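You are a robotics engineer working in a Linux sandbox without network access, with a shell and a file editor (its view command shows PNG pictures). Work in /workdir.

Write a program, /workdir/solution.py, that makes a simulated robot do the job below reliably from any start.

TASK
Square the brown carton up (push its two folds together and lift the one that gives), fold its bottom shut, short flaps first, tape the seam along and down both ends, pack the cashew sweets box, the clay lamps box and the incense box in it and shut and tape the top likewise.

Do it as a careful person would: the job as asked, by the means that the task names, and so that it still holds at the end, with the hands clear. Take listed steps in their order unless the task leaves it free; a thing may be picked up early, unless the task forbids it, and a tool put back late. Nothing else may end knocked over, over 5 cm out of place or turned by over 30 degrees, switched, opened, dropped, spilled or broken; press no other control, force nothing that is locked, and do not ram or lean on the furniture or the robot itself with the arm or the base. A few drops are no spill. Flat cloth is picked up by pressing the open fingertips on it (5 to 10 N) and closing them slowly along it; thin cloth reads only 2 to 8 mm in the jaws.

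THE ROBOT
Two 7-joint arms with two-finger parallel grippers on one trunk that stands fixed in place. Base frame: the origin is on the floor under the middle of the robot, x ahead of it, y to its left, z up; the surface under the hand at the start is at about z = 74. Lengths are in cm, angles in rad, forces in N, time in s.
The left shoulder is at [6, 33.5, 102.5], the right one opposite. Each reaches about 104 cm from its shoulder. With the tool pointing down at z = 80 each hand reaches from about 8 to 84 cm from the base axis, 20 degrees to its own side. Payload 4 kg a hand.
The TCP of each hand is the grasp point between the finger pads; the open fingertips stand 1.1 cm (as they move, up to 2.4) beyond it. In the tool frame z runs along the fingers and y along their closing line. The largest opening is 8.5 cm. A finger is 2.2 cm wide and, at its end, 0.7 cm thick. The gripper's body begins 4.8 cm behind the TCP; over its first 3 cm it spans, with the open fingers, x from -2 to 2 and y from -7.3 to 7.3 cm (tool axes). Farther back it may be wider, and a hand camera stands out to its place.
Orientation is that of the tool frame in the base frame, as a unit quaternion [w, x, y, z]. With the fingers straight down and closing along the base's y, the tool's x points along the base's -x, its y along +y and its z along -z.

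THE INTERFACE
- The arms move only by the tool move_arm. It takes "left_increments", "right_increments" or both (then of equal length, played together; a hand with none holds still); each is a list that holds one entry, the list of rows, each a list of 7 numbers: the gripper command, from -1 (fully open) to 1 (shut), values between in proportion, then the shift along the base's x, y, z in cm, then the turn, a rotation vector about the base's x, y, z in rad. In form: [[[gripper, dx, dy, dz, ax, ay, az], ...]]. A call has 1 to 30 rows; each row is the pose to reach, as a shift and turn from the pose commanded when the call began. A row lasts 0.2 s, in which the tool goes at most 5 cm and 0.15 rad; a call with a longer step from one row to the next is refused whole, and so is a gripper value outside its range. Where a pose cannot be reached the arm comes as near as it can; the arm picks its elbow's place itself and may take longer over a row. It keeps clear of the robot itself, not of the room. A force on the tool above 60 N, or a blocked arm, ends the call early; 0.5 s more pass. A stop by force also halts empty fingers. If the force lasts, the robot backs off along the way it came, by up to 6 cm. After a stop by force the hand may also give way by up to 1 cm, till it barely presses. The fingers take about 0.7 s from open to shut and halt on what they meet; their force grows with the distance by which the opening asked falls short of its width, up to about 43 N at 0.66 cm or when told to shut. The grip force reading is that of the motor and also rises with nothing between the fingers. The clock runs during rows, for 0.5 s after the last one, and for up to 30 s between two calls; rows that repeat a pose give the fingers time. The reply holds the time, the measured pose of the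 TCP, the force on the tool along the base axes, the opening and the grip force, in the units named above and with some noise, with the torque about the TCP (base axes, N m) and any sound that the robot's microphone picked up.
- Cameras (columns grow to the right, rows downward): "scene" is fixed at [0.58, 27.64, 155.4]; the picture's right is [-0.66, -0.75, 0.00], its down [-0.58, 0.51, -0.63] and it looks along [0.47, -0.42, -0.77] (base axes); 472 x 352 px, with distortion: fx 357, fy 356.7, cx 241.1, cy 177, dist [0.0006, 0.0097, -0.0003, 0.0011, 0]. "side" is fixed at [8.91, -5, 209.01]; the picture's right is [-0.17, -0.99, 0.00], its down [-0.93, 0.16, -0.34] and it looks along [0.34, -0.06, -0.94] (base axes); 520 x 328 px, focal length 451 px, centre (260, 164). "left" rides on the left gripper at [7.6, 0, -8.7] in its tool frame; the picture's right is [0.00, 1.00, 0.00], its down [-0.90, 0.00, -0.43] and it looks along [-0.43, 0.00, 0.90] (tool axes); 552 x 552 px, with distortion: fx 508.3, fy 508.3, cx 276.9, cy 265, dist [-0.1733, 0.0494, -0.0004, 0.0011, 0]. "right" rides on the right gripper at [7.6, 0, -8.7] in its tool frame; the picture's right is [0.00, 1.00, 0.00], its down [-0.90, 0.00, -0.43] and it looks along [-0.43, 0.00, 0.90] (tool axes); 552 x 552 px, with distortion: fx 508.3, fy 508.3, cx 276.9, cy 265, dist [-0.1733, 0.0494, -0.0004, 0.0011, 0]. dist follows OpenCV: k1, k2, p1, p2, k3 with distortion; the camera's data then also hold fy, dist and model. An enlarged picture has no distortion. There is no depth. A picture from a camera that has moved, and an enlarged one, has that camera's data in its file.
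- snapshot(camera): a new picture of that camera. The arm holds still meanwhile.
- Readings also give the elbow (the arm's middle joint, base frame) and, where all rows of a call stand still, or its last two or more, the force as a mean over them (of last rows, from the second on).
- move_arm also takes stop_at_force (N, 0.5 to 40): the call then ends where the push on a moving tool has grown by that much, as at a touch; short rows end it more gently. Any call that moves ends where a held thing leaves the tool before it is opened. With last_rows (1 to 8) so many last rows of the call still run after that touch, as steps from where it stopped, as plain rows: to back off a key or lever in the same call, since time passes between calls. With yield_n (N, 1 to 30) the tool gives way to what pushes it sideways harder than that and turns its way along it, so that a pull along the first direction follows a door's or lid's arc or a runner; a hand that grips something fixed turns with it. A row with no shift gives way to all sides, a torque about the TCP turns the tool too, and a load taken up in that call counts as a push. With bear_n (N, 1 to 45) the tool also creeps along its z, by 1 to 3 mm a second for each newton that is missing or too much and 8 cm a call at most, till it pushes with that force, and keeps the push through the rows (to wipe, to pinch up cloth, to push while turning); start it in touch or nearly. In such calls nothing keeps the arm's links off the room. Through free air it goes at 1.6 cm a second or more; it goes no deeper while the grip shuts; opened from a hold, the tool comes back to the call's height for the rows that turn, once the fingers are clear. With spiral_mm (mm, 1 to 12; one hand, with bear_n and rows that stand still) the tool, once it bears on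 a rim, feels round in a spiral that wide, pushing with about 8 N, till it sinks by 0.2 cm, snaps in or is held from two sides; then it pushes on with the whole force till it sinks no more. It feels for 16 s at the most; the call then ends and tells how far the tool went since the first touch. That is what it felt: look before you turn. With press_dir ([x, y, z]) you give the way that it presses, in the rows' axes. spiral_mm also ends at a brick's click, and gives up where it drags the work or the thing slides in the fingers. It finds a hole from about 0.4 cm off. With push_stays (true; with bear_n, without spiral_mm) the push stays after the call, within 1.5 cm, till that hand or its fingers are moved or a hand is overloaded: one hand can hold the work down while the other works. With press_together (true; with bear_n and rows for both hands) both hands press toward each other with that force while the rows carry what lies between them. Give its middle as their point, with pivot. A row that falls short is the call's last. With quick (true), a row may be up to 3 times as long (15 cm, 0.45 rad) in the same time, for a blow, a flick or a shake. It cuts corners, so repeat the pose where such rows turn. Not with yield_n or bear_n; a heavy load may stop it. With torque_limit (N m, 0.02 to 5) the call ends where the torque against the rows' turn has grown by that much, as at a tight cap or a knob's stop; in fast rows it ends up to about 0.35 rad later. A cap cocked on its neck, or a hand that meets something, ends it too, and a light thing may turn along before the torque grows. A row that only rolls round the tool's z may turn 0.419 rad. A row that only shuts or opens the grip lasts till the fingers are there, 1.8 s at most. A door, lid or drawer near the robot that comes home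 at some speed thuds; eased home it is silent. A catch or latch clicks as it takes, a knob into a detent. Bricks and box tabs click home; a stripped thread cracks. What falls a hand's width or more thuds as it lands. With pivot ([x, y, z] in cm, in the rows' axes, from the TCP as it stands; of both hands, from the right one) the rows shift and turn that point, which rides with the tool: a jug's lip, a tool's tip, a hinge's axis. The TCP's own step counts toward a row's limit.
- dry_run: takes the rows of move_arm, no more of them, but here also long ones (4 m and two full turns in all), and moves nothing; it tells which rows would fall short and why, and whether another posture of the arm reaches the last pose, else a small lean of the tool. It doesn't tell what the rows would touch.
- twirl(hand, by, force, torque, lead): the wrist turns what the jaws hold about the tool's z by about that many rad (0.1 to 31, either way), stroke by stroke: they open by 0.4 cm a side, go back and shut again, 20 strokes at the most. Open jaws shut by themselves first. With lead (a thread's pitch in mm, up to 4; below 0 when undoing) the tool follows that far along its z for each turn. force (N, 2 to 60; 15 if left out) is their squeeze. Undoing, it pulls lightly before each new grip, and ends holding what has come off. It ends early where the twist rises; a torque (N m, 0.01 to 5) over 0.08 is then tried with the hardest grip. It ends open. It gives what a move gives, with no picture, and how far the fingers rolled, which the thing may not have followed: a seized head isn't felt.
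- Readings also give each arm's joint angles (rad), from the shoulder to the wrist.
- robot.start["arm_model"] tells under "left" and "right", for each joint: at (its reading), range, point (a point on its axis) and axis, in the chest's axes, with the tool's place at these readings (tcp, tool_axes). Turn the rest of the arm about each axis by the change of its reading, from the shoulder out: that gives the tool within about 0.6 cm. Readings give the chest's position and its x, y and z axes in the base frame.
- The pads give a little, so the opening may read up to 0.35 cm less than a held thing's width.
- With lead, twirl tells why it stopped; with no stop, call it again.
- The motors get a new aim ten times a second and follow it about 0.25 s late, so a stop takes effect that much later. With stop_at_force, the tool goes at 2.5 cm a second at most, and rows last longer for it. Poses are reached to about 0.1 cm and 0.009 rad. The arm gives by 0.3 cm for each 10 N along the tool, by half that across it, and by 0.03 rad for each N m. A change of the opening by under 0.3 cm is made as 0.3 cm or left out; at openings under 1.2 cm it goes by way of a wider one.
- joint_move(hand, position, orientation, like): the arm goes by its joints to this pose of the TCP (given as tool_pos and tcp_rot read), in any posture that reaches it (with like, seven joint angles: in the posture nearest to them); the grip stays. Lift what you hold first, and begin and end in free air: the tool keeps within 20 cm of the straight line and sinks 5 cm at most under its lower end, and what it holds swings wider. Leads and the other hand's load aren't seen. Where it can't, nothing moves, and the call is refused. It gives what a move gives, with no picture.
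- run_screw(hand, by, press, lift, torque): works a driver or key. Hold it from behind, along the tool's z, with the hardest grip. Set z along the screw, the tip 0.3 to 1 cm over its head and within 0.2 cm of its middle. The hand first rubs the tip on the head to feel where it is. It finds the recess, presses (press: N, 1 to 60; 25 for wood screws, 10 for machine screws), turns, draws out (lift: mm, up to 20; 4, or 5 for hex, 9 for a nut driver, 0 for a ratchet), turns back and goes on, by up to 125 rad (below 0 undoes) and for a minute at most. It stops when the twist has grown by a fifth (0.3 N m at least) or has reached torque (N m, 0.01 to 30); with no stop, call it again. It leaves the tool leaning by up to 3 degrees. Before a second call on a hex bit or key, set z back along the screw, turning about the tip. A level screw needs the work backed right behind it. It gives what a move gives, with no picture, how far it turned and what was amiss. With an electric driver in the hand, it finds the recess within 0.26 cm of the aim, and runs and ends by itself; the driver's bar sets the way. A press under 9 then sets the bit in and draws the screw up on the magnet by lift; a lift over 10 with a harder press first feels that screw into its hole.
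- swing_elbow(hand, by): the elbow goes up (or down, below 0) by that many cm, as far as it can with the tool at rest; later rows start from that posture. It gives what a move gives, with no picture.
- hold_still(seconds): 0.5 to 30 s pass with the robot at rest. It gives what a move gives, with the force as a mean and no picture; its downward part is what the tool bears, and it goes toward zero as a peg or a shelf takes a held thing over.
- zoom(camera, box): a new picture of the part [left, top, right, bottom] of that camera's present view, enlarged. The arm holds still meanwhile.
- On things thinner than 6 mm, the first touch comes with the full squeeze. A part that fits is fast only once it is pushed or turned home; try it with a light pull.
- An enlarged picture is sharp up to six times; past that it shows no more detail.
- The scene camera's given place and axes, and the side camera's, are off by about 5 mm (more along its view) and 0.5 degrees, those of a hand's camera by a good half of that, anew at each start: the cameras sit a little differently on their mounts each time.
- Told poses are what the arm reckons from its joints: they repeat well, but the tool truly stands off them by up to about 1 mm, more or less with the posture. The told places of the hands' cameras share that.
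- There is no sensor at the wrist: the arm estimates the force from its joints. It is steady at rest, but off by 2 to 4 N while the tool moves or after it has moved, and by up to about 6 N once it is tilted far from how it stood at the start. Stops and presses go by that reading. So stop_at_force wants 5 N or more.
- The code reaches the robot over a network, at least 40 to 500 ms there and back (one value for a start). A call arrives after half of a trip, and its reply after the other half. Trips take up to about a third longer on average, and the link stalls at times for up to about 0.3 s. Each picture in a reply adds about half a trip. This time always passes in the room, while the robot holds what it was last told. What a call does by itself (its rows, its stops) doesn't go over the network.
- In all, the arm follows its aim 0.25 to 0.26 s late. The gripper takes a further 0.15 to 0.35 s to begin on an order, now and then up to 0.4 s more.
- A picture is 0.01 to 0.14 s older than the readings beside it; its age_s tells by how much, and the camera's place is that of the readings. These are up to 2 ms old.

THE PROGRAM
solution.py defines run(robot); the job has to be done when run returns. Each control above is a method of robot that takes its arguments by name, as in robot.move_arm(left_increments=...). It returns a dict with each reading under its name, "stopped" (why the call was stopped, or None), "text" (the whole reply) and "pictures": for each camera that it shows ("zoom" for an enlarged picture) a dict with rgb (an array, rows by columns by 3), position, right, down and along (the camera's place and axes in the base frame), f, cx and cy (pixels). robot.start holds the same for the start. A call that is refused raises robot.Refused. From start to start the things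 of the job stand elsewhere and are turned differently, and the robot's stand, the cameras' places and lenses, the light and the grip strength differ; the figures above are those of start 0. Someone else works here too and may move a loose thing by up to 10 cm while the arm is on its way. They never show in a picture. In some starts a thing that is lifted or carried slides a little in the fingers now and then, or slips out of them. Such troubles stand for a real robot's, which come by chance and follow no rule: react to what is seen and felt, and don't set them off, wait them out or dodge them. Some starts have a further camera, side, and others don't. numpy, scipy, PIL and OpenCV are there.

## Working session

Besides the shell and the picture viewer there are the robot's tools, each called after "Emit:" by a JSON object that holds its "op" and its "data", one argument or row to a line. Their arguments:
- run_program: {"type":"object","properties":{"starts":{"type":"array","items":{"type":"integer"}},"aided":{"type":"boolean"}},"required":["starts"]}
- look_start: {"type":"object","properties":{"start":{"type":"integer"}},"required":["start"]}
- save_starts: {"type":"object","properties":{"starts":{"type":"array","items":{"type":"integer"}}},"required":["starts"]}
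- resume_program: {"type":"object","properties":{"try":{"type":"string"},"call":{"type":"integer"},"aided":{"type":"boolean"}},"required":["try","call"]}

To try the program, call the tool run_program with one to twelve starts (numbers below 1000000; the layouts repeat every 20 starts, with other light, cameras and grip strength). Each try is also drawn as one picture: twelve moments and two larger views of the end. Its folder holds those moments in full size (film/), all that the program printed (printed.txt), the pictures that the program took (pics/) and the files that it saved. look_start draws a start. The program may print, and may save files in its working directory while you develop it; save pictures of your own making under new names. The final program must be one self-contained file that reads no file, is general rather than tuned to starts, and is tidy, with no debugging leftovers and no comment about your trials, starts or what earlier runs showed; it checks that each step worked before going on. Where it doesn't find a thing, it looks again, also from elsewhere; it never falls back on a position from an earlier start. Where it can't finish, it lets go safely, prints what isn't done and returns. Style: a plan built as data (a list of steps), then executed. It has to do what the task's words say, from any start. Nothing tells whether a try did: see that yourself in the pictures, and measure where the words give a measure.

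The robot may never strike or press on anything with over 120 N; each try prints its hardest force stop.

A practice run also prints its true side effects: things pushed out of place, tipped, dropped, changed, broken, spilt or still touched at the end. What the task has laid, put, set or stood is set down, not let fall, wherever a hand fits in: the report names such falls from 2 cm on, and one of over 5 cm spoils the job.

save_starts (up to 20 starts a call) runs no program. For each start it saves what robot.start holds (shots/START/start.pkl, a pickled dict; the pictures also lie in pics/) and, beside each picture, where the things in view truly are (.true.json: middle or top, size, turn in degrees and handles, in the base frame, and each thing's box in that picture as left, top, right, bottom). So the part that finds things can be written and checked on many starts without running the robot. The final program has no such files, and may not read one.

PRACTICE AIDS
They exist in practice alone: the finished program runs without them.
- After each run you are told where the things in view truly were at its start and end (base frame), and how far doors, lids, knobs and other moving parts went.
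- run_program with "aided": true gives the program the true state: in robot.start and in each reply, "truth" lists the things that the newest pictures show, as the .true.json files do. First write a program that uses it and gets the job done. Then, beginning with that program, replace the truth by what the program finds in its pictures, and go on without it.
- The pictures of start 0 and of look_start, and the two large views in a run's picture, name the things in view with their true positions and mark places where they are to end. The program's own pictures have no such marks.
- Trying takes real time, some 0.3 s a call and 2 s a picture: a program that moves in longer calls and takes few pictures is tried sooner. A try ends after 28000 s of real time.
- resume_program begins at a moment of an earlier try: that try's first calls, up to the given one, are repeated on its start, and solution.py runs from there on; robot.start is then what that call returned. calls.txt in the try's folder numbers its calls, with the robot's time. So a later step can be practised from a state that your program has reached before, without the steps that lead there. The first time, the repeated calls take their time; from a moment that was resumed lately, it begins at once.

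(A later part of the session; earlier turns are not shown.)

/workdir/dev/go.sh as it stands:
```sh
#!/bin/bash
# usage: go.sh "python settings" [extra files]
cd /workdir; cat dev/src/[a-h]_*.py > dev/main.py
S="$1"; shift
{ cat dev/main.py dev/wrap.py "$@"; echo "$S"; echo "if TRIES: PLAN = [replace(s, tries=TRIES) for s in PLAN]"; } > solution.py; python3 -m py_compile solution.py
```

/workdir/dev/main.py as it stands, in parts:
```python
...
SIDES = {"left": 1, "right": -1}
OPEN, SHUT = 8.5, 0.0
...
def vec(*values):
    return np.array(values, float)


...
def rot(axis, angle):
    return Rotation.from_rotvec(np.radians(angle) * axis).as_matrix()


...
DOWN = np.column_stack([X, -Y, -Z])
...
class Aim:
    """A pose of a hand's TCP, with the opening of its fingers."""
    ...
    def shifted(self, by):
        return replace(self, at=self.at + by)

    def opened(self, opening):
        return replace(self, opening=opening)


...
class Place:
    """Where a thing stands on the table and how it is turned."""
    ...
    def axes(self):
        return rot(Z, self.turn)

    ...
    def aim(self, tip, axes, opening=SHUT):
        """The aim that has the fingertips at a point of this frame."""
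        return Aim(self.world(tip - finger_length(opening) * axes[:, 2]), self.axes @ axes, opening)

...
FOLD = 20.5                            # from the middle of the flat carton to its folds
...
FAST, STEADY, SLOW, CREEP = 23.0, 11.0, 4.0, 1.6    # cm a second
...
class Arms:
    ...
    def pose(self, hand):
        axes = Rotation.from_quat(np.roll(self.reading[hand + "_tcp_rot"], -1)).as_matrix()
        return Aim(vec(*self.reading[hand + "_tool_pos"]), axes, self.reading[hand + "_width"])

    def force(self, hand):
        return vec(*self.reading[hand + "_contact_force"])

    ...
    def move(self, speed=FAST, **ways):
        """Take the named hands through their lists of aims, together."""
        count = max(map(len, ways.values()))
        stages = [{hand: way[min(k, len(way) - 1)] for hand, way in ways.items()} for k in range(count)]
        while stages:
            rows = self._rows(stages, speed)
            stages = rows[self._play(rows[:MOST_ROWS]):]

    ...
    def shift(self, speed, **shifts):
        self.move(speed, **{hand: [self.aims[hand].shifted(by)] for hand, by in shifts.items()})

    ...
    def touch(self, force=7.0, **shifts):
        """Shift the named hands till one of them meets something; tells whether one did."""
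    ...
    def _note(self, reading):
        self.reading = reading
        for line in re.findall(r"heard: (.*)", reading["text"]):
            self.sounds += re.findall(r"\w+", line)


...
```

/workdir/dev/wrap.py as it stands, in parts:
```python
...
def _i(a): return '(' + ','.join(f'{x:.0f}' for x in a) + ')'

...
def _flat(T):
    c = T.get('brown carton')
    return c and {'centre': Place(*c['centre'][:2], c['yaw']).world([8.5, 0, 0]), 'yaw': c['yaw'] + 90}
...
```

```bash
cd /workdir && cut -c1-230 runs/029_start13/log.txt
```

```text
== 0 find the things
1 6s survey:596 L(48.9,15.9,124.9)F(2,-1,0)w8.5 R(44.9,-55.0,118.8)F(1,-1,-1)w8.5 |  C(46.5,-6.5,74.2)-90,0
2 pic left
      fit clay lamps box (46.9,25.6,85.9) 1.00
      fit clay lamps box (46.8,25.4,82.2) 0.66
   seen find_box clay lamps box True (46.9,25.6,-94.1)(13.5, 5.2, 3.8) err(-0.06,-0.29,-0.1)
      fit cashew sweets box (35.8,20.7,168.4) 0.93
      fit cashew sweets box (36.4,20.6,158.5) 0.33
   seen find_box cashew sweets box True (35.8,20.7,-11.6)(13.0, 5.6, 3.4) err(0.24,-0.29,1.4)
      fit incense box (65.6,23.5,-156.5) 1.00
      fit incense box (65.4,23.3,-165.7) 0.41
   seen find_box incense box True (65.6,23.5,23.5)(15.0, 4.2, 2.4) err(-0.16,-0.15,0.5)
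3 pic right
      fit tape gun (49.1,-50.8,10.5) 0.99
   seen find_gun True (49.1,-50.8,10.5) err(0.21,-0.18,0.5)
4 10s views_from:515<carton_views:522 L(47.2,-4.9,118.2)F(3,1,0)w8.5 R(47.1,-35.2,118.3)F(-1,0,-0)w8.5 | bw=178 lw=2 rw=2 C(46.5,-6.5,74.2)-90,0
5 pic left
6 pic right
      fit carton (46.6,-15.3,180.4) 0.86
   seen see_flat_carton (46.6,-15.3,0.4) err(0.10,-0.32,0.4)
   done 0 at call 6
== 1 clear the work site
7 14s clear_site:691 R(44.3,-34.7,119.6)F(2,-0,1)w8.5 | lw=2 C(46.5,-6.5,74.2)-90,0
8 18s take_box:659<clear_site:698 L(47.2,28.6,86.8)F(1,0,2)w8.5 | lw=2 C(46.5,-6.5,74.2)-90,0 ?lq(-0.9,1.1,-1.4,1.8,0.8,1.1,1.0)e(27,64,122)
9 pic left
      fit clay lamps box (47.0,25.8,85.2) 0.62
      fit clay lamps box (47.5,26.4,85.7) 0.46
   seen find_box clay lamps box True (47.0,25.8,-94.8)(13.5, 5.2, 3.8) err(-0.04,-0.09,-0.8)
10 21s take_box:669<clear_site:698 L(47.1,27.9,80.1)F(-0,0,1)w7.0 | lw=2 C(46.5,-6.5,74.2)-90,0
11 24s touch:414<take_box:670 L(47.1,27.9,77.1)F(1,0,1)w7.0 | lw=2 C(46.5,-6.5,74.2)-90,0
12 25s take_box:672<clear_site:698 L(47.1,27.9,77.1)F(1,0,1)w5.2 | lw=2 C(46.5,-6.5,74.2)-90,0
13 28s clear_site:702 L(49.9,29.3,78.5)F(1,1,-0)w5.2 | lw=2 C(46.5,-6.5,74.2)-90,0
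14 30s touch:414<set_down:683 L(49.9,29.3,77.1)F(0,1,3)w5.2 | lw=2 C(46.5,-6.5,74.2)-90,0 ! stopped in row 4 (left hand): TOUCH
15 32s set_down:685<clear_site:703 L(49.9,29.3,77.1)F(1,1,2)w8.5 | lw=2 C(46.5,-6.5,74.2)-90,0
16 33s clear_site:705 L(49.9,29.4,85.2)F(1,0,0)w8.5 | lw=2 C(46.5,-6.5,74.2)-90,0
17 37s take_box:659<clear_site:698 L(62.8,22.2,86.8)F(2,1,1)w8.5 | lw=2 C(46.5,-6.5,74.2)-90,0
18 pic left
      fit incense box (65.8,23.6,-156.5) 0.87
      fit incense box (66.1,23.7,-164.1) 0.13
   seen find_box incense box True (65.8,23.6,23.5)(15.0, 4.2, 2.4) err(0.01,0.00,0.5)
19 40s take_box:669<clear_site:698 L(63.9,22.7,79.9)F(1,1,1)w6.0 | lw=2 C(46.5,-6.5,74.2)-90,0
20 42s touch:414<take_box:670 L(63.9,22.8,76.9)F(1,0,3)w6.0 | lw=2 C(46.5,-6.5,74.2)-90,0
21 44s take_box:672<clear_site:698 L(63.9,22.8,76.9)F(1,1,4)w4.1 | lw=2 C(46.5,-6.5,74.2)-90,0
22 47s clear_site:702 L(64.3,22.7,78.3)F(0,1,1)w4.1 | lw=2 C(46.5,-6.5,74.2)-90,0
23 49s touch:414<set_down:683 L(64.3,22.6,76.9)F(1,1,1)w4.1 | lw=2 C(46.5,-6.5,74.2)-90,0 ! stopped in row 4 (left hand): TOUCH
24 51s set_down:685<clear_site:703 L(64.2,22.7,76.9)F(1,1,0)w8.5 | lw=2 C(46.5,-6.5,74.2)-90,0
25 53s clear_site:705 L(64.3,22.7,84.8)F(2,1,1)w8.5 | lw=2 C(46.5,-6.5,74.2)-90,0
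26 57s take_box:659<clear_site:698 L(35.9,21.5,86.7)F(1,1,-0)w8.5 | lw=2 C(46.5,-6.5,74.2)-90,0 ?lq(0.0,0.2,-0.5,2.5,1.4,0.2,-1.7)e(15,33,144) ! left hand out of reach, approached as far as the arm can: row 7 (row 7: joint 4 at it
27 61s back_off:1186 L(34.2,21.8,105.9)F(1,-0,-0)w8.5 R(42.7,-37.1,122.5)F(0,1,-1)w8.5 | lw=2 C(46.5,-6.5,74.2)-90,0
28 63s views_from:515<see_boxes:562 L(52.0,16.2,124.7)F(2,1,-1)w8.5 |  C(46.5,-6.5,74.2)-90,0
29 pic left
      fit clay lamps box (49.9,26.9,90.7) 1.00
      fit clay lamps box (49.7,26.7,89.0) 0.64
   seen find_box clay lamps box True (49.9,26.9,-89.3)(13.5, 5.2, 3.8) err(-0.01,-0.36,0.7)
      fit cashew sweets box (35.9,20.7,167.9) 0.91
      fit cashew sweets box (36.7,20.5,176.3) 0.37
   seen find_box cashew sweets box True (35.9,20.7,-12.1)(13.0, 5.6, 3.4) err(0.29,-0.32,0.9)
      fit incense box (66.2,22.6,-179.8) 1.00
      fit incense box (66.0,23.2,-179.1) 0.55
   seen find_box incense box True (66.2,22.6,0.2)(15.0, 4.2, 2.4) err(-0.17,-0.09,0.2)
30 65s clear_site:691 R(44.3,-34.7,119.6)F(-0,0,-1)w8.5 |  C(46.5,-6.5,74.2)-90,0
31 70s take_box:659<clear_site:698 L(35.9,21.4,86.7)F(2,1,-0)w8.5 | lw=2 C(46.5,-6.5,74.2)-90,0 ?lq(0.0,0.2,-0.5,2.5,1.4,0.2,-1.7)e(15,33,144)
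32 pic left
      fit cashew sweets box (35.7,21.0,167.6) 0.88
      fit cashew sweets box (35.3,20.4,167.8) 0.45
   seen find_box cashew sweets box True (35.7,21.0,-12.4)(13.0, 5.6, 3.4) err(0.14,-0.04,0.6)
33 73s take_box:669<clear_site:698 L(36.8,21.5,79.4)F(0,2,2)w7.4 | lw=2 C(46.5,-6.5,74.2)-90,0
34 75s touch:414<take_box:670 L(36.8,21.5,76.4)F(1,-0,2)w7.4 | lw=2 C(46.5,-6.5,74.2)-90,0
35 77s take_box:672<clear_site:698 L(36.8,21.5,76.5)F(2,-2,4)w5.5 | lw=2 C(46.5,-6.5,74.2)-90,0
36 81s clear_site:702 L(41.0,29.4,77.9)F(0,2,-0)w5.5 | lw=2 C(46.5,-6.5,74.2)-90,0
37 83s touch:414<set_down:683 L(41.0,29.4,76.5)F(-0,1,1)w5.5 | lw=2 C(46.5,-6.5,74.2)-90,0 ! stopped in row 4 (left hand): TOUCH
38 85s set_down:685<clear_site:703 L(41.0,29.4,76.5)F(-0,1,3)w8.5 | lw=2 C(46.5,-6.5,74.2)-90,0
39 86s clear_site:705 L(41.0,29.5,84.4)F(0,1,2)w8.5 | lw=2 C(46.5,-6.5,74.2)-90,0
40 90s views_from:515<see_boxes:562 L(52.0,16.1,124.8)F(2,1,0)w8.5 |  C(46.5,-6.5,74.2)-90,0
41 pic left
      fit clay lamps box (49.9,27.1,91.4) 1.00
      fit clay lamps box (49.8,26.8,89.4) 0.70
   seen find_box clay lamps box True (49.9,27.1,-88.6)(13.5, 5.2, 3.8) err(-0.04,-0.21,1.4)
      fit cashew sweets box (40.7,29.9,94.9) 0.61
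      fit cashew sweets box (40.9,29.9,91.1) 0.66
   seen find_box cashew sweets box True (40.7,29.9,-85.1)(13.0, 5.6, 3.4) err(-0.29,-0.59,3.9)
      fit incense box (66.2,22.6,-179.6) 1.00
      fit incense box (66.0,22.4,-186.6) 0.55
   seen find_box incense box True (66.2,22.6,0.4)(15.0, 4.2, 2.4) err(-0.17,-0.09,0.4)
   done 1 at call 41
== 2 lay the flat carton straight
42 92s views_from:515<carton_views:522 L(48.8,-0.1,118.2)F(3,0,-1)w8.5 R(45.7,-30.4,118.2)F(1,1,-2)w8.5 | bw=178 lw=2 rw=2 C(46.5,-6.5,74.2)-90,0
43 pic left
44 pic right
      fit carton (46.6,-15.3,180.5) 0.85
   seen see_flat_carton (46.6,-15.3,0.5) err(0.11,-0.33,0.5)
45 97s lay_straight:800 L(49.7,-4.7,78.5)F(1,-0,2)w0.0 R(46.6,-25.9,78.5)F(2,1,-1)w0.0 | bw=178 lw=2 C(46.5,-6.5,74.2)-90,0
46 99s touch:414<lay_straight:802 L(49.7,-4.5,77.5)F(0,2,3)w0.0 | bw=178 lw=2 C(46.5,-6.5,74.2)-90,0 ! stopped in row 4 (left hand): TOUCH
47 101s touch:414<lay_straight:802 R(46.6,-26.0,77.7)F(2,0,0)w0.0 | bw=178 lw=2 C(46.5,-6.5,74.2)-90,0 ! stopped in row 4 (right hand): TOUCH
48 103s lay_straight:805 L(48.4,-5.2,77.5)F(2,2,5)w0.0 R(45.2,-26.6,77.7)F(5,2,6)w0.0 | bw=178 lw=2 C(45.3,-7.2,74.2)-91,0
49 104s lay_straight:807 L(48.3,-5.3,82.4)F(0,1,2)w0.0 R(44.9,-26.7,82.3)F(2,1,-3)w0.0 | bw=178 lw=2 C(45.2,-7.2,74.2)-91,0
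50 108s views_from:515<carton_views:522 L(47.4,-0.9,118.2)F(3,1,-0)w8.5 R(44.2,-31.2,118.3)F(-1,-0,-1)w8.5 | bw=178 lw=2 C(45.2,-7.2,74.2)-91,0
51 pic left
52 pic right
      fit carton (45.2,-16.0,179.9) 0.88
   seen see_flat_carton (45.2,-16.0,-0.1) err(0.19,-0.34,0.9)
   done 2 at call 52
== 3 square the carton up
53 113s square_up:820 L(48.5,6.5,78.3)F(1,0,2)w0.0 R(45.2,-38.4,78.1)F(3,-1,1)w0.0 | bw=178 lw=2 C(45.2,-7.2,74.2)-91,0
54 115s touch:414<square_up:821 L(48.5,6.5,76.4)F(-2,0,3)w0.0 R(45.2,-38.4,76.4)F(2,-0,1)w0.0 | bw=178 lw=2 C(45.2,-7.2,74.2)-91,0 ! stopped in row 6 (right hand): TOUCH
55 117s square_up:823 L(48.5,6.5,76.7)F(-1,0,1)w0.0 R(45.1,-38.4,76.6)F(2,-0,-1)w0.0 | bw=178 lw=2 C(45.2,-7.2,74.2)-91,0
56 118s squeeze_to:831<square_up:834 L(48.4,5.5,76.8)F(0,1,2)w0.0 R(45.2,-37.4,76.6)F(1,-1,-1)w0.0 | bw=178 lw=2 C(45.2,-7.2,74.2)-91,0
57 120s squeeze_to:831<square_up:834 L(48.7,5.4,76.8)F(1,14,5)w0.0 R(45.1,-37.2,76.6)F(-0,-15,-1)w0.0 | bw=178 lw=2 C(45.4,-7.0,74.2)-91,0
58 122s squeeze_to:831<square_up:834 L(48.8,5.4,76.7)F(2,24,8)w0.0 R(45.0,-37.0,76.6)F(-1,-28,-1)w0.0 | bw=178 lw=2 C(45.4,-6.9,74.2)-91,0
59 125s square_up:835 L(48.8,5.5,76.7)F(1,26,8)w0.0 R(45.0,-36.8,79.7)F(-2,-28,1)w0.0 | bw=178 lw=2 C(45.4,-6.8,75.1)-91,4
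60 126s squeeze_to:831<<genexpr>:836 L(48.9,5.4,76.7)F(1,32,10)w0.0 R(45.0,-36.5,79.9)F(-2,-35,4)w0.0 | bw=166.9 lw=13.2 C(45.5,-6.8,74.2)-91,0
61 132s square_up:856 L(52.0,7.4,76.3)F(3,-0,-0)w0.0 R(45.3,-16.7,92.8)F(3,-4,7)w0.0 | bw=78.7 lw=101.3 C(46.6,-6.8,74.2)-100,0 ?lq(-0.6,1.5,-1.2,1.7,0.6,0.5,-0.4)e(39,59,104)
62 135s square_up:857 L(52.0,19.9,98.7)F(0,0,1)w0.0 R(45.3,-16.7,92.8)F(3,-2,6)w0.0 | bw=78.7 lw=101.3 C(46.6,-6.8,74.2)-100,0
63 138s square_up:858 R(45.1,-8.7,88.4)F(3,-3,1)w0.0 | bw=45.6 fbf=0.1 lw=134.4 C(45.3,-7.0,74.2)-102,0
64 147s wait:389<square_up:859  | bw=45.7 fbf=0.1 lw=134.3 C(45.3,-7.0,74.2)-102,0
65 152s square_up:860 R(45.0,-25.4,92.6)F(1,-1,0)w0.0 | bw=89 fbf=0.1 lw=91 C(45.3,-7.0,74.2)-102,0
66 153s square_up:862 R(45.0,-28.4,100.6)F(2,0,-0)w0.0 | bw=89.1 fbf=0.1 lw=90.9 C(45.3,-7.0,74.2)-102,0
67 155s views_from:515<carton_views:522 L(47.6,7.5,118.1)F(2,-0,-1)w8.5 R(44.3,-22.9,118.3)F(-0,0,-1)w8.5 | bw=89.1 lw=90.9 C(45.3,-7.0,74.2)-102,0
68 pic left
69 pic right
      fit carton (45.5,-7.0,-11.7,0.8,1.5,1.0,0.0,1.1) 0.78
   seen see_carton (45.5,-7.0,-11.7) skew 0.8 folds (1,1,0,1)
   done 3 at call 69
== 4 stand it bottom up
70 162s tumble:895 L(51.4,9.7,83.9)F(3,-1,0)w4.0 R(41.5,-23.2,84.0)F(-0,2,-0)w4.0 | bw=89.1 fbf=0.1 lw=90.9 rw=90.9 C(45.3,-7.0,74.2)-102,0 ?lq(-0.8,1.4,-1.2,1.9,0.1,0.3,-0.9)e(35,62,111) ?rq(-0.6,0.9,-0.0,2.5,-1.7,1.1,0.9)e(33,-5
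71 164s clamp:875<tumble:896 L(51.0,7.4,83.9)F(4,3,-1)w4.0 R(41.9,-21.0,84.0)F(-2,-3,0)w4.0 | bw=88.8 fbf=0.1 lw=91.2 rw=91.2 C(45.5,-6.8,74.2)-102,0 ?lq(-0.7,1.4,-1.1,1.9,0.1,0.3,-0.9)e(36,61,112) ?rq(-0.5,0.9,-0.1,2.5,-1.8,1.0,1
72 165s clamp:875<tumble:896 L(51.3,7.4,83.8)F(7,10,0)w4.1 R(42.0,-20.9,84.0)F(-3,-8,1)w4.0 | bw=88.3 fbf=0.1 lw=91.7 rw=91.7 C(45.6,-6.8,74.2)-103,0 ?lq(-0.7,1.4,-1.1,1.9,0.1,0.3,-0.9)e(36,61,112) ?rq(-0.6,0.9,-0.2,2.5,-1.9,1.0,1
73 170s tumble:898 L(49.6,7.1,89.0)F(4,13,2)w4.2 R(46.1,-22.4,89.2)F(1,-13,2)w4.0 | bw=91.1 fbf=0.1 lw=88.9 rw=88.9 C(38.4,-6.2,90.0)-99,90
74 172s touch:414<tumble:900 L(49.7,7.2,87.4)F(2,3,3)w4.0 R(46.1,-22.4,87.9)F(4,-2,0)w4.0 | bw=89.9 fbf=0.1 lw=90.1 rw=90.1 C(38.3,-6.4,88.7)-98,90 ! stopped in row 4 (right hand): TOUCH
75 174s tumble:901 L(49.7,9.1,87.4)F(0,-2,2)w4.0 R(46.1,-24.2,87.9)F(4,3,0)w4.0 | bw=90.1 fbf=0.1 lbf=-0.1 lw=89.9 rtf=-0.1 rw=89.9 C(38.2,-6.4,87.6)-98,90
76 177s tumble:902 L(49.6,15.0,100.7)F(2,-1,2)w4.0 R(46.1,-30.3,100.5)F(3,3,-0)w4.0 | bw=90.1 fbf=0.1 lbf=-0.1 lw=89.9 rtf=-0.1 rw=89.9 C(38.2,-6.4,87.6)-98,90 ?lq(-0.5,1.1,-0.8,1.3,-0.5,1.5,-2.2)e(37,52,123) ?rq(-0.5,0.9,-0.2,1.2
77 182s views_from:515<carton_views:522 L(47.8,8.4,118.3)F(2,-1,-0)w8.5 R(44.2,-23.7,118.1)F(1,2,-2)w8.5 | bw=90.1 fbf=0.1 lbf=-0.1 lw=89.9 rtf=-0.1 rw=89.9 C(38.2,-6.4,87.6)-98,90
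78 pic left
79 pic right
      fit carton (47.0,-7.8,-7.9,0.0,1.6,1.2,0.6,0.0) 0.84
   seen see_carton (47.0,-7.8,-7.9) skew 0.0 folds (2,1,1,0)
   done 4 at call 79
```

View /workdir/runs/029_start13/film.png

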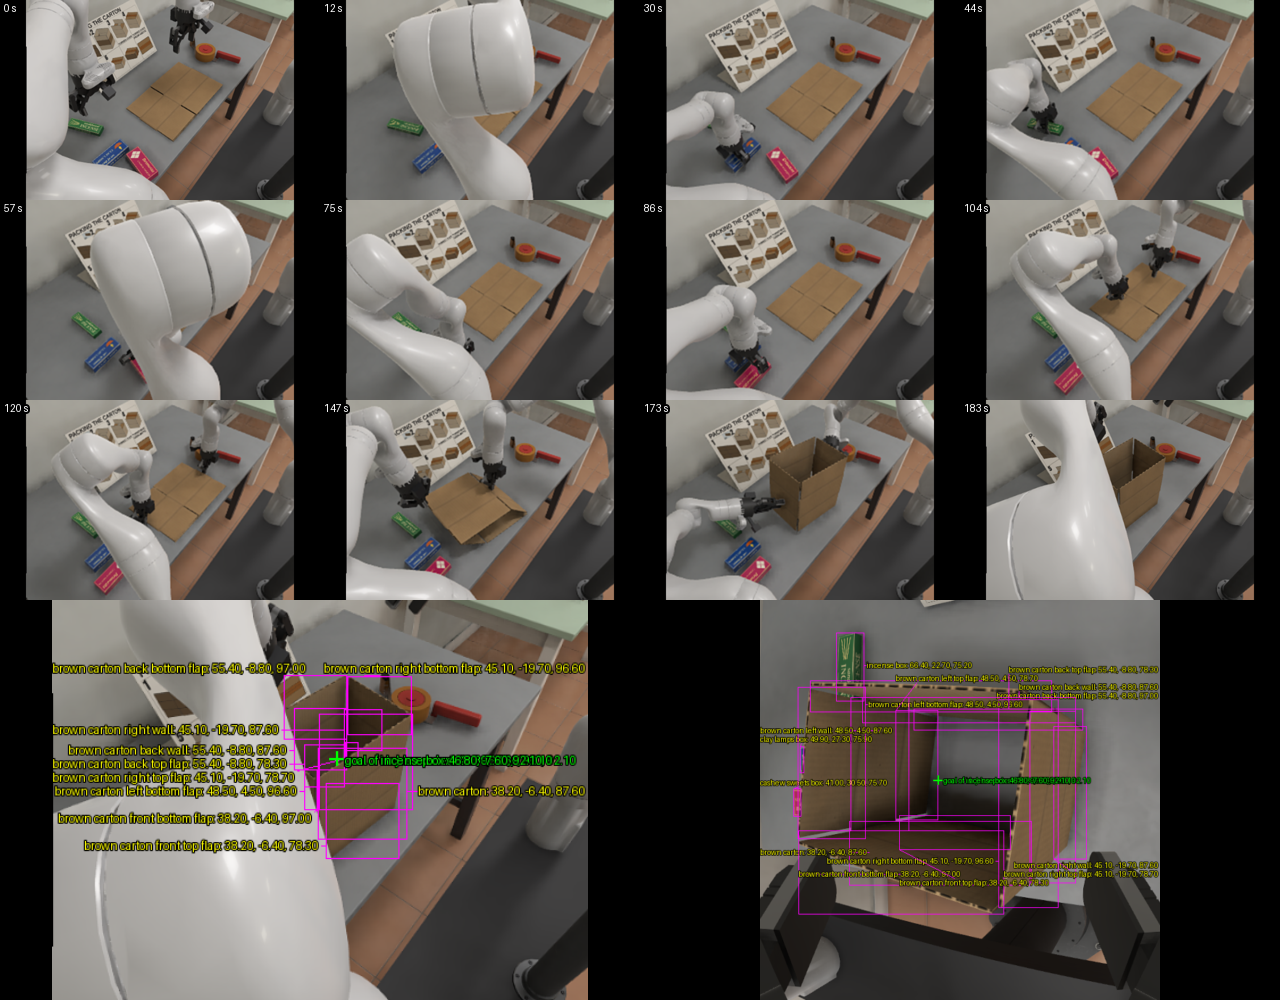

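```bash
cd /workdir && grep -h "out of reach" runs/029_*/log.txt | sed 's/.*! //' ; grep -v "fit \|pic " runs/029_start0/log.txt | sed -n '/== 2/,$p' | cut -c1-220 | head -32; echo; grep -v "fit \|pic " runs/029_start8/log.txt | sed -n '/== 2/,$p' | cut -c1-220 | head -26
```

```text
left hand out of reach, approached as far as the arm can: row 7 (row 7: joint 4 at its end (1 is at the shoulder); short by 3.1 cm and 0.052 rad)
left hand out of reach, approached as far as the arm can: row 11 (row 11: joint 4 at its end (1 is at the shoulder); short by 3.5 cm and 0.0 rad)
== 2 lay the flat carton straight
37 62s views_from:515<carton_views:522 L(48.3,-9.3,118.3)F(1,0,0)w8.5 R(48.3,-39.7,118.3)F(-2,0,3)w8.5 | bw=178 lw=2 C(47.0,-16.0,74.2)-76,0
   seen see_flat_carton (49.1,-24.5,13.8) err(0.02,-0.22,-0.2)
40 65s lay_straight:800 L(47.9,-13.9,78.5)F(1,0,0)w0.0 R(50.2,-35.0,78.5)F(-0,0,1)w0.0 | bw=178 lw=2 C(47.0,-16.0,74.2)-76,0
41 66s touch:414<lay_straight:802 L(47.9,-13.8,77.5)F(1,1,2)w0.0 | bw=178 lw=2 C(47.0,-16.1,74.2)-76,0 ! stopped in row 5 (left hand): TOUCH
42 68s touch:414<lay_straight:802 R(50.3,-35.0,77.7)F(-0,-1,4)w0.0 | bw=178 lw=2 C(47.1,-16.1,74.2)-76,0 ! stopped in row 4 (right hand): TOUCH
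43 71s lay_straight:805 L(46.3,-7.8,77.5)F(1,-2,3)w0.0 R(44.0,-29.0,77.6)F(1,-3,10)w0.0 | bw=178 lw=2 C(45.1,-10.1,74.2)-89,0
44 72s lay_straight:807 L(46.3,-7.7,82.3)F(1,0,-0)w0.0 R(43.7,-28.8,82.3)F(-0,-1,0)w0.0 | bw=178 lw=2 C(45.1,-10.0,74.2)-89,0
45 75s views_from:515<carton_views:522 L(44.1,-3.1,118.3)F(1,0,-1)w8.5 R(44.0,-33.4,118.2)F(-0,-0,1)w8.5 | bw=178 lw=2 C(45.1,-10.0,74.2)-89,0
   seen see_flat_carton (45.2,-18.7,0.7) err(-0.04,-0.21,-0.3)
   done 2 at call 47
== 3 square the carton up
48 78s square_up:820 L(44.9,3.7,78.2)F(0,0,-0)w0.0 R(45.4,-41.1,78.1)F(-0,0,1)w0.0 | bw=178 lw=2 C(45.1,-10.0,74.2)-89,0
49 80s touch:414<square_up:821 L(45.0,3.8,76.4)F(2,0,2)w0.0 R(45.4,-41.1,76.4)F(-0,1,1)w0.0 | bw=178 lw=2 C(45.1,-10.0,74.2)-89,0 ! stopped in row 6 (left hand): TOUCH
50 80s square_up:823 L(44.9,3.7,76.7)F(0,1,0)w0.0 R(45.4,-41.1,76.7)F(-0,-1,-1)w0.0 | bw=178 lw=2 C(45.1,-10.0,74.2)-89,0
51 82s squeeze_to:831<square_up:834 L(45.0,2.7,76.6)F(1,2,1)w0.0 R(45.4,-40.1,76.7)F(-1,-1,0)w0.0 | bw=178 lw=2 C(45.1,-9.9,74.2)-90,0
52 83s squeeze_to:831<square_up:834 L(45.1,2.7,76.6)F(-1,16,5)w0.0 R(45.4,-39.9,76.7)F(-1,-14,1)w0.0 | bw=178 lw=2 C(45.2,-9.8,74.2)-90,0
53 84s squeeze_to:831<square_up:834 L(45.2,2.6,76.7)F(-2,27,8)w0.0 R(45.4,-39.9,76.8)F(-0,-28,-0)w0.0 | bw=178 lw=2 C(45.3,-9.8,74.2)-90,0
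54 87s square_up:835 L(45.2,2.6,76.7)F(-2,28,8)w0.0 R(45.4,-39.6,79.8)F(-1,-29,3)w0.0 | bw=177.9 lw=2.1 C(45.3,-9.7,75.1)-90,4
55 88s squeeze_to:831<<genexpr>:836 L(45.2,2.7,76.7)F(1,29,8)w0.0 R(45.4,-39.3,79.9)F(-1,-30,5)w0.0 | bw=167.2 lw=12.9 C(45.3,-9.6,74.2)-90,0
56 89s squeeze_to:831<<genexpr>:836 L(45.2,2.9,76.7)F(2,29,9)w0.0 R(45.4,-39.0,80.0)F(-0,-34,7)w0.0 | bw=166.8 lw=13.3 C(45.3,-9.3,74.2)-90,0
57 90s squeeze_to:831<<genexpr>:836 L(45.1,3.2,76.7)F(1,0,1)w0.0 R(45.4,-38.7,80.0)F(-0,-0,0)w0.0 | bbf=0.1 btf=0.2 bw=178 fbf=0.1 lw=2 C(45.3,-9.3,74.2)-90,0 ! stopped in row 1 (left hand): the arm was blocked (hand on 
58 94s back_off:1186 L(45.1,2.8,106.0)F(-1,1,-1)w0.0 R(45.4,-38.5,106.0)F(-0,-0,0)w0.0 | bbf=0.1 btf=0.2 bw=178 fbf=0.1 lw=2 C(45.3,-9.3,74.2)-90,0
59 95s views_from:515<carton_views:522 L(44.3,-3.7,118.2)F(0,0,0)w8.5 R(44.4,-33.9,118.3)F(-0,0,1)w8.5 | bbf=0.1 bw=178 lw=2 C(45.3,-9.3,74.2)-90,0
62 97s views_from:515<carton_views:522 L(47.1,-4.9,118.2)F(1,0,-0)w8.5 R(47.2,-35.1,118.2)F(-0,0,1)w8.5 | btf=0.2 bw=178 lw=2 C(45.3,-9.3,74.2)-90,0
65 99s views_from:515<carton_views:522 L(53.0,3.0,118.2)F(2,2,0)w8.5 R(53.2,-27.1,118.2)F(-1,0,1)w8.5 | btf=0.2 bw=178 lw=2 rtf=-0.1 C(45.3,-9.3,74.2)-90,0
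68 102s views_from:515<carton_views:522 L(41.2,3.1,118.3)F(1,0,-0)w8.5 R(41.2,-27.1,118.3)F(0,1,1)w8.5 | bbf=0.1 bw=178 lw=2 C(45.3,-9.3,74.2)-90,0
71 106s views_from:515<carton_views:522 L(49.1,-12.8,118.3)F(1,0,-1)w8.5 R(49.1,-43.0,118.3)F(-0,-1,2)w8.5 | lw=2 C(45.3,-9.3,74.2)-90,0
74 110s square_up:820 L(45.0,3.6,78.3)F(0,1,1)w0.0 R(45.5,-41.1,78.2)F(0,-1,1)w0.0 | bbf=0.1 btf=0.2 bw=178 fbf=0.1 lw=2 rbf=0.2 rtf=-0.1 rw=2 C(45.3,-9.3,74.2)-90,0
75 112s touch:414<square_up:821 L(45.0,3.7,76.5)F(0,0,2)w0.0 R(45.5,-41.1,76.4)F(-0,-0,0)w0.0 | bbf=0.1 btf=0.2 bw=178 fbf=0.1 lw=2 rbf=0.2 rtf=-0.1 rw=2 C(45.3,-9.3,74.2)-90,0 ! stopped in row 6 (left hand): TOUCH
76 112s square_up:823 L(45.0,3.7,76.7)F(2,1,0)w0.0 R(45.5,-41.1,76.7)F(-1,-1,-0)w0.0 | bbf=0.1 btf=0.2 bw=178 fbf=0.1 lw=2 rbf=0.2 rtf=-0.1 rw=2 C(45.3,-9.3,74.2)-90,0
77 114s squeeze_to:831<square_up:834 L(45.0,2.7,76.8)F(1,3,0)w0.0 R(45.5,-40.2,76.7)F(-0,-1,1)w0.0 | bbf=0.1 btf=0.2 bw=178 fbf=0.1 lw=2 rbf=0.2 rtf=-0.1 rw=2 C(45.3,-9.9,74.2)-90,0

== 2 lay the flat carton straight
39 67s views_from:515<carton_views:522 L(58.6,-12.7,118.2)F(0,-0,0)w8.5 R(58.6,-43.1,118.2)F(0,-0,0)w8.5 | bw=178 lw=2 rw=2 C(57.7,-19.6,74.2)-78,0
   seen see_flat_carton (59.5,-27.8,12.6) err(0.00,0.11,0.6)
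42 72s lay_straight:800 L(58.4,-17.3,78.5)F(2,-1,-1)w0.0 R(60.5,-38.4,78.5)F(1,1,1)w0.0 | bw=178 lw=2 rw=2 C(57.7,-19.6,74.2)-78,0
43 73s touch:414<lay_straight:802 L(58.5,-17.3,77.5)F(-0,-1,1)w0.0 | bw=178 lw=2 rw=2 C(57.8,-19.7,74.2)-78,0 ! stopped in row 5 (left hand): TOUCH
44 75s touch:414<lay_straight:802 R(60.6,-38.5,77.7)F(-0,1,2)w0.0 | bw=178 lw=2 rw=2 C(57.8,-19.7,74.2)-78,0 ! stopped in row 4 (right hand): TOUCH
45 79s lay_straight:805 L(52.5,-7.8,77.5)F(1,-1,4)w0.0 R(50.5,-29.1,77.7)F(2,-3,7)w0.0 | bw=178 lw=2 rw=2 C(51.7,-10.4,74.2)-89,0
46 80s lay_straight:807 L(52.4,-7.8,82.4)F(-0,1,-3)w0.0 R(50.2,-28.9,82.3)F(1,0,-1)w0.0 | bw=178 lw=2 rw=2 C(51.6,-10.3,74.2)-90,0
47 83s views_from:515<carton_views:522 L(50.5,-3.2,118.4)F(1,-0,-1)w8.5 R(50.5,-33.5,118.2)F(0,-0,-2)w8.5 | bw=178 lw=2 rw=2 C(51.6,-10.3,74.2)-90,0
   seen see_flat_carton (51.5,-18.7,0.3) err(-0.08,0.12,0.3)
   done 2 at call 49
== 3 square the carton up
50 86s square_up:820 L(51.4,3.6,78.3)F(0,2,-1)w0.0 R(51.6,-41.1,78.1)F(-0,2,-1)w0.0 | bw=178 lw=2 rw=2 C(51.6,-10.3,74.2)-90,0
51 88s touch:414<square_up:821 L(51.4,3.6,76.6)F(-0,2,-0)w0.0 R(51.6,-41.2,76.4)F(1,1,1)w0.0 | bw=178 lw=2 rw=2 C(51.6,-10.3,74.2)-90,0 ! stopped in row 6 (right hand): TOUCH
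52 89s square_up:823 L(51.4,3.6,77.0)F(-0,1,-1)w0.0 R(51.6,-41.2,76.7)F(0,1,-1)w0.0 | bw=178 lw=2 rw=2 C(51.6,-10.3,74.2)-90,0
53 91s squeeze_to:831<square_up:834 L(51.4,2.7,76.8)F(1,4,0)w0.0 R(51.6,-40.1,76.7)F(1,-1,-1)w0.0 | bw=178 lw=2 rw=2 C(51.6,-9.9,74.2)-90,0
54 92s squeeze_to:831<square_up:834 L(51.6,2.6,76.9)F(0,14,3)w0.0 R(51.5,-40.0,76.7)F(0,-12,-1)w0.0 | bw=178 lw=2 rw=2 C(51.6,-9.8,74.2)-90,0
55 94s squeeze_to:831<square_up:834 L(51.7,2.5,76.8)F(-2,26,7)w0.0 R(51.5,-39.9,76.7)F(1,-25,-0)w0.0 | bw=178 lw=2 rw=2 C(51.7,-9.8,74.2)-90,0
56 97s square_up:835 L(51.7,2.6,76.8)F(-0,27,6)w0.0 R(51.5,-39.6,79.9)F(-1,-24,1)w0.0 | bw=178 lw=2.1 rw=2 C(51.7,-9.7,75.1)-90,4
57 98s squeeze_to:831<<genexpr>:836 L(51.7,2.5,76.8)F(-3,37,10)w0.0 R(51.6,-39.6,79.9)F(0,-35,1)w0.0 | bw=178 lw=2.1 rw=2.1 C(51.8,-9.7,75.1)-90,4
58 99s squeeze_to:831<<genexpr>:836 L(51.5,-0.7,77.4)F(-0,-1,7)w0.0 R(51.6,-36.6,79.7)F(0,0,-1)w0.0 | bbf=0.1 btf=0.1 bw=178 fbf=0.1 lw=2 rbf=-0.1 rtf=-0.1 rw=2 C(52.3,-6.1,74.2)-91,0
59 101s squeeze_to:831<<genexpr>:836 L(51.6,-1.5,77.4)F(1,3,8)w0.0 R(51.6,-35.7,79.8)F(-0,0,-0)w0.0 | bbf=0.1 btf=0.1 bw=178 fbf=0.1 lw=2 rbf=-0.1 rtf=-0.1 rw=2 C(52.4,-6.8,74.2)-90,0
60 102s squeeze_to:831<<genexpr>:836 L(51.6,-2.4,77.4)F(0,4,8)w0.0 R(51.6,-34.6,79.7)F(0,-0,-2)w0.0 | bbf=0.1 btf=0.1 bw=178 fbf=0.1 lw=2 rbf=-0.1 rtf=-0.1 rw=2 C(52.4,-7.7,74.2)-91,0
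61 104s squeeze_to:831<<genexpr>:836 L(51.6,-3.5,77.4)F(0,3,8)w0.0 R(51.6,-33.6,79.7)F(1,0,-0)w0.0 | bbf=0.1 btf=0.1 bw=178 fbf=0.1 lw=2 rbf=-0.1 rtf=-0.1 rw=2 C(52.4,-8.7,74.2)-91,0
62 106s squeeze_to:831<<genexpr>:836 L(51.6,-4.5,77.4)F(0,4,9)w0.0 R(51.6,-32.6,79.7)F(0,1,-2)w0.0 | bbf=0.1 btf=0.1 bw=178 fbf=0.1 lw=2 rbf=-0.1 rtf=-0.1 rw=2 C(52.4,-9.7,74.2)-90,0
63 107s squeeze_to:831<<genexpr>:836 L(51.6,-5.5,77.4)F(1,3,8)w0.0 R(51.6,-31.6,79.7)F(1,-0,-1)w0.0 | bbf=0.1 btf=0.1 bw=178 fbf=0.1 lw=2 rbf=-0.1 rtf=-0.1 rw=2 C(52.4,-10.8,74.2)-91,0
```

```bash
cd /workdir && cat > dev/x1.py <<'E'
def HOOK(job):
    arms, flat, R = job.arms, job.carton, job.robot
    arms.aims = {h: arms.pose(h).opened(OPEN) for h in SIDES}
    left = flat.axes[:, 1]
    def lw(): return R.truth['brown carton left wall']['now']
    for k,(ll, rl, lift) in enumerate([(0,0,3),(0,20,3),(0,-12,3),(8,0,3),(55,0,3),(0,0,1.5)]):
        c=_flat(R.truth); flat=Place(*c['centre'][:2],c['yaw']); left=flat.axes[:,1]
        L=lambda h: flat.aim(vec(0,FOLD+1.4,h+0.7*np.sin(np.radians(ll))),rot(X,-ll)@DOWN)
        Rr=lambda h: flat.aim(vec(0,-FOLD-1.4,h),DOWN)
        arms.move(left=[L(10),L(1.5)],right=[Rr(10),Rr(1.5)])
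        if k==0:
            for h in SIDES:
                e=arms.reading[h+'_elbow']; arms._note(R.swing_elbow(hand=h,by=30)); print(h,e,arms.reading[h+'_elbow'],arms.pose(h).at-arms.aims[h].at)
        arms.touch(left=-2.5*Z); arms.touch(right=-2.5*Z)
        arms.shift(SLOW,left=-0.3*Z,right=0.3*Z)
        F=lambda: -arms.force('right')@left
        while F()<11: arms.shift(CREEP,right=min((14-F())/15,.8)*left)
        arms.shift(CREEP,right=lift*Z+0.1*left)
        if rl:
            a=arms.aims['right']; piv=a.tip+0.7*left+0.4*Z; ax=flat.axes@rot(X,rl)@flat.axes.T
            arms.move(CREEP,right=[Aim(piv+ax@(a.at-piv),ax@a.axes,SHUT)])
        out=[]
        try:
            for _ in range(22):
                out.append(f"{F():.0f}:{lw():g}")
                if lw()>5 or F()>52 or (len(out)>3 and F()<8): break
                arms.shift(CREEP,right=0.2*left,left=-0.12*left)
        except Trouble as t: out.append(str(t)[:50])
        print((ll,rl,lift),' '.join(out),_i(arms.force('left')),_i(arms.force('right')))
        arms.move(STEADY,**{h:[arms.pose(h).opened(0).shifted(s*1.0*left),arms.pose(h).opened(0).shifted(s*2*left+5*Z)] for h,s in SIDES.items()})
E
dev/go.sh "RESUME=('029_start8',49); LAST=-1" dev/x1.py
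```

```text
(no output)
```

Emit:
{"op": "resume_program", "data": {
  "try": "029_start8",
  "call": 49,
  "aided": true
}}

```text
start 8: the program ran to its end; ended at 253 s after 137 calls; force stops 0; side effects: none; picture: runs/030_start8/film.png
truly, at the start (base frame, cm): brown carton middle [57.7, -19.6, 74.2], turned -78.0 degrees; cashew sweets box middle [45.3, 2.2, 75.7], turned -39.0 degrees; brown carton inside top [53.3, -20.6, 82.8], turned -78.0 degrees; clay lamps box middle [48.7, 17.5, 75.9], turned 151.0 degrees; incense box middle [67.1, 9.6, 75.2], turned -179.0 degrees; brown carton back bottom flap middle [52.2, -38.3, 75.2], turned to 0.0 degrees (shut 90.0, open 0.0); brown carton back wall middle [61.3, -36.2, 75.2], turned to 178.0 degrees (shut 90.0, open 0.0); brown carton right bottom flap middle [53.3, -41.6, 74.5], turned to -0.0 degrees (shut 90.0, open 0.0); brown carton right wall middle [62.1, -39.7, 74.5], turned to 2.0 degrees (shut 90.0, open 0.0); brown carton front bottom flap middle [48.5, -21.7, 74.2], turned to 0.0 degrees (shut 90.0, open 0.0); brown carton left bottom flap middle [48.1, -18.2, 74.9], turned to 0.0 degrees (shut 90.0, open 0.0); brown carton left wall middle [56.9, -16.2, 74.9], turned to 2.0 degrees (shut 90.0, open 0.0); brown carton back top flap middle [70.5, -34.2, 75.2], turned to 0.0 degrees (shut 90.0, open 0.0); brown carton right top flap middle [70.9, -37.7, 74.5], turned to -0.0 degrees (shut 90.0, open 0.0); brown carton front top flap middle [66.8, -17.6, 74.2], turned to 0.0 degrees (shut 90.0, open 0.0); brown carton left top flap middle [65.7, -14.3, 74.9], turned to 0.0 degrees (shut 90.0, open 0.0)
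truly, at the end (base frame, cm): brown carton middle [53.8, -1.3, 74.2], turned -94.0 degrees; cashew sweets box middle [47.5, 32.5, 75.7], turned 0.0 degrees; brown carton inside top [49.3, -1.0, 82.8], turned -94.0 degrees; clay lamps box middle [48.9, 23.3, 75.9], turned -171.0 degrees; incense box middle [68.4, 20.5, 75.2], turned -180.0 degrees; brown carton left wall middle [54.0, 2.2, 74.9], turned to 2.0 degrees (shut 90.0, open 0.0); brown carton right wall middle [52.5, -21.8, 74.5], turned to 2.0 degrees (shut 90.0, open 0.0); brown carton left top flap middle [63.0, 1.7, 74.8], turned to 0.2 degrees (shut 90.0, open 0.0); brown carton left bottom flap middle [45.0, 2.8, 74.9], turned to 0.0 degrees (shut 90.0, open 0.0); brown carton right top flap middle [61.5, -22.3, 74.5], turned to -0.1 degrees (shut 90.0, open 0.0); brown carton back wall middle [52.7, -18.3, 75.2], turned to 178.0 degrees (shut 90.0, open 0.0); brown carton right bottom flap middle [43.5, -21.2, 74.5], turned to -0.1 degrees (shut 90.0, open 0.0); brown carton front top flap middle [63.1, -1.9, 74.2], turned to 0.0 degrees (shut 90.0, open 0.0); brown carton back top flap middle [62.1, -18.8, 75.1], turned to 0.4 degrees (shut 90.0, open 0.0); brown carton front bottom flap middle [44.4, -0.7, 74.2], turned to 0.2 degrees (shut 90.0, open 0.0); brown carton back bottom flap middle [43.4, -17.7, 75.1], turned to 0.4 degrees (shut 90.0, open 0.0)
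truly, parts that move: brown carton back bottom flap turns from 90 (shut) to 0 (open) degrees: 0 at the start, 0 to 0.4 on the way, 0.4 at the end; brown carton back wall turns from 90 (shut) to 0 (open) degrees: 178 at the start, 167 to 178 on the way, 178 at the end; brown carton right bottom flap turns from 90 (shut) to 0 (open) degrees: -0 at the start, -0.1 to -0 on the way, -0.1 at the end; brown carton right wall turns from 90 (shut) to 0 (open) degrees: 2 at the start, 2 to 13 on the way, 2 at the end; brown carton front bottom flap turns from 90 (shut) to 0 (open) degrees: 0 at the start, 0 to 0.5 on the way, 0.2 at the end; brown carton left bottom flap turns from 90 (shut) to 0 (open) degrees: 0 at the start, 0 to 0.3 on the way, 0 at the end; brown carton left wall turns from 90 (shut) to 0 (open) degrees: 2 at the start, 2 to 13 on the way, 2 at the end; brown carton back top flap turns from 90 (shut) to 0 (open) degrees: 0 at the start, 0 to 0.4 on the way, 0.4 at the end
left [34.38, 18.6, 130.01] [34.31, 18.6, 130.11] [ 0.03  0.04 -0.02]
right [32.5, -41.8, 134.01] [32.5, -41.8, 134.01] [-0.03  0.01  0.01]
(0, 0, 3) 8:2 12:2 14:2 17:2 19:2 21:2 24:2.1 25:2.1 28:2.1 30:2.1 32:2.1 35:2.1 38:2.1 39:2.1 41:2.1 44:2.1 44:2.1 44:2.1 44:2.1 44:2.1 45:2.1 stopped in row 1 (right hand): the arm was blocked (2,0,1) (2,0,-0)
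(0, 20, 3) 5:2 8:2 11:2 13:2 15:3 15:13 (-1,16,11) (-1,-15,2)
(0, -12, 3) -0:2 0:2 -0:2 1:2 (3,4,5) (0,-1,-0)
(8, 0, 3) 10:2 12:2 15:2 16:2 19:2 22:2.1 23:2.1 26:2.1 28:2.1 30:2.1 31:12.6 (-2,27,10) (-1,-31,2)
(55, 0, 3) 9:2 12:2 13:2 16:2 18:2 20:2 23:2.1 25:2.1 27:2.1 30:2.1 32:2.1 35:2.1 37:2.1 39:2.1 42:2.1 45:2.1 44:12.8 (-3,43,13) (-1,-44,6)
(0, 0, 1.5) 10:2 12:2 14:2 16:2 18:2 22:2 23:2 25:2 27:2.1 29:2.1 31:2.1 34:2.1 36:2.1 37:2.1 40:2.1 42:2.1 43:2.1 46:2.1 46:2.1 46:2.1 46:2.1 47:2.1 stopped in row 1 (right hand): the arm was blocked (0,0,1) (1,0,-1)
done to step -1, call 186, 252.4 s
```

```bash
cd /workdir && sed -i 's/\[(0,0,3),(0,20,3),(0,-12,3),(8,0,3),(55,0,3),(0,0,1.5)\]/[(0,8,3),(0,14,3),(0,20,5),(0,26,3),(0,33,3),(0,0,7)]/' dev/x1.py && dev/go.sh "RESUME=('029_start8',49); LAST=-1" dev/x1.py
```

```text
(no output)
```

Emit:
{"op": "resume_program", "data": {
  "try": "029_start8",
  "call": 49,
  "aided": true
}}

```text
start 8: the program ran to its end; ended at 229 s after 109 calls; force stops 0; side effects: none; picture: runs/031_start8/film.png
truly, at the start (base frame, cm): brown carton middle [57.7, -19.6, 74.2], turned -78.0 degrees; cashew sweets box middle [45.3, 2.2, 75.7], turned -39.0 degrees; brown carton inside top [53.3, -20.6, 82.8], turned -78.0 degrees; clay lamps box middle [48.7, 17.5, 75.9], turned 151.0 degrees; incense box middle [67.1, 9.6, 75.2], turned -179.0 degrees; brown carton back bottom flap middle [52.2, -38.3, 75.2], turned to 0.0 degrees (shut 90.0, open 0.0); brown carton back wall middle [61.3, -36.2, 75.2], turned to 178.0 degrees (shut 90.0, open 0.0); brown carton right bottom flap middle [53.3, -41.6, 74.5], turned to -0.0 degrees (shut 90.0, open 0.0); brown carton right wall middle [62.1,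 -39.7, 74.5], turned to 2.0 degrees (shut 90.0, open 0.0); brown carton front bottom flap middle [48.5, -21.7, 74.2], turned to 0.0 degrees (shut 90.0, open 0.0); brown carton left bottom flap middle [48.1, -18.2, 74.9], turned to 0.0 degrees (shut 90.0, open 0.0); brown carton left wall middle [56.9, -16.2, 74.9], turned to 2.0 degrees (shut 90.0, open 0.0); brown carton back top flap middle [70.5, -34.2, 75.2], turned to 0.0 degrees (shut 90.0, open 0.0); brown carton right top flap middle [70.9, -37.7, 74.5], turned to -0.0 degrees (shut 90.0, open 0.0); brown carton front top flap middle [66.8, -17.6, 74.2], turned to 0.0 degrees (shut 90.0, open 0.0); brown carton left top flap middle [65.7, -14.3, 74.9], turned to 0.0 degrees (shut 90.0, open 0.0)
truly, at the end (base frame, cm): brown carton middle [52.9, -4.1, 74.2], turned -92.0 degrees; cashew sweets box middle [47.5, 32.5, 75.7], turned 0.0 degrees; brown carton inside top [48.4, -4.0, 82.9], turned -92.0 degrees; clay lamps box middle [49.0, 22.0, 75.9], turned -180.0 degrees; incense box middle [68.4, 20.5, 75.2], turned -180.0 degrees; brown carton left wall middle [52.9, -0.6, 74.9], turned to 2.0 degrees (shut 90.0, open 0.0); brown carton left bottom flap middle [44.0, -0.4, 74.8], turned to 0.2 degrees (shut 90.0, open 0.0); brown carton left top flap middle [61.9, -0.9, 74.8], turned to 0.2 degrees (shut 90.0, open 0.0); brown carton right wall middle [52.3, -24.7, 74.5], turned to 2.0 degrees (shut 90.0, open 0.0); brown carton front bottom flap middle [43.5, -3.9, 74.2], turned to 0.0 degrees (shut 90.0, open 0.0); brown carton front top flap middle [62.2, -4.4, 74.2], turned to -0.0 degrees (shut 90.0, open 0.0); brown carton back wall middle [52.4, -21.1, 75.2], turned to 178.0 degrees (shut 90.0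, open 0.0); brown carton right top flap middle [61.3, -24.9, 74.5], turned to 0.2 degrees (shut 90.0, open 0.0); brown carton right bottom flap middle [43.3, -24.4, 74.5], turned to 0.2 degrees (shut 90.0, open 0.0); brown carton back top flap middle [61.8, -21.4, 75.2], turned to 0.2 degrees (shut 90.0, open 0.0); brown carton back bottom flap middle [43.0, -20.9, 75.2], turned to 0.2 degrees (shut 90.0, open 0.0)
truly, parts that move: brown carton back bottom flap turns from 90 (shut) to 0 (open) degrees: 0 at the start, 0 to 0.5 on the way, 0.2 at the end; brown carton back wall turns from 90 (shut) to 0 (open) degrees: 178 at the start, 159.7 to 178 on the way, 178 at the end; brown carton right bottom flap turns from 90 (shut) to 0 (open) degrees: -0 at the start, -0.1 to 0.2 on the way, 0.2 at the end; brown carton right wall turns from 90 (shut) to 0 (open) degrees: 2 at the start, 2 to 20.3 on the way, 2 at the end; brown carton front bottom flap turns from 90 (shut) to 0 (open) degrees: 0 at the start, 0 to 0 on the way, 0 at the end; brown carton left bottom flap turns from 90 (shut) to 0 (open) degrees: 0 at the start, 0 to 0.2 on the way, 0.2 at the end; brown carton left wall turns from 90 (shut) to 0 (open) degrees: 2 at the start, 2 to 20.3 on the way, 2 at the end; brown carton back top flap turns from 90 (shut) to 0 (open) degrees: 0 at the start, 0 to 0.5 on the way, 0.2 at the end
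left [34.3, 18.51, 130.01] [34.31, 18.5, 130.11] [ 0.04 -0.02 -0.02]
right [32.5, -41.8, 134.0] [32.5, -41.9, 133.91] [-0.07 -0.05  0.01]
(0, 8, 3) 6:2 8:2 11:2 13:2 16:2 18:2 20:2 22:2.1 26:2.1 28:2.1 30:2.1 32:2.1 35:2.1 37:2.1 40:2.1 42:2.1 43:2.1 42:2.1 42:2.1 43:2.1 42:2.1 stopped in row 1 (right hand): the arm was blocked (3,-0,0) (0,1,-1)
(0, 14, 3) 8:2 10:2 12:2 14:2 18:2 20:2 22:2 24:2.1 26:2.1 29:2.1 32:2.1 34:2.1 36:2.1 38:2.1 39:2.1 41:2.1 42:2.1 42:2.1 42:2.1 42:2.1 stopped in row 1 (right hand): the arm was blocked (1,-0,2) (0,-1,-0)
(0, 20, 5) 5:2 9:2 10:2 13:2 17:2 19:2.1 13:20.3 (-2,16,10) (1,-13,2)
(0, 26, 3) 4:12.3 (1,8,7) (0,-4,-1)
(0, 33, 3) 5:12 (1,7,7) (1,-5,-2)
(0, 0, 7) 3:12.7 (0,6,6) (1,-3,-1)
done to step -1, call 158, 229.0 s
```

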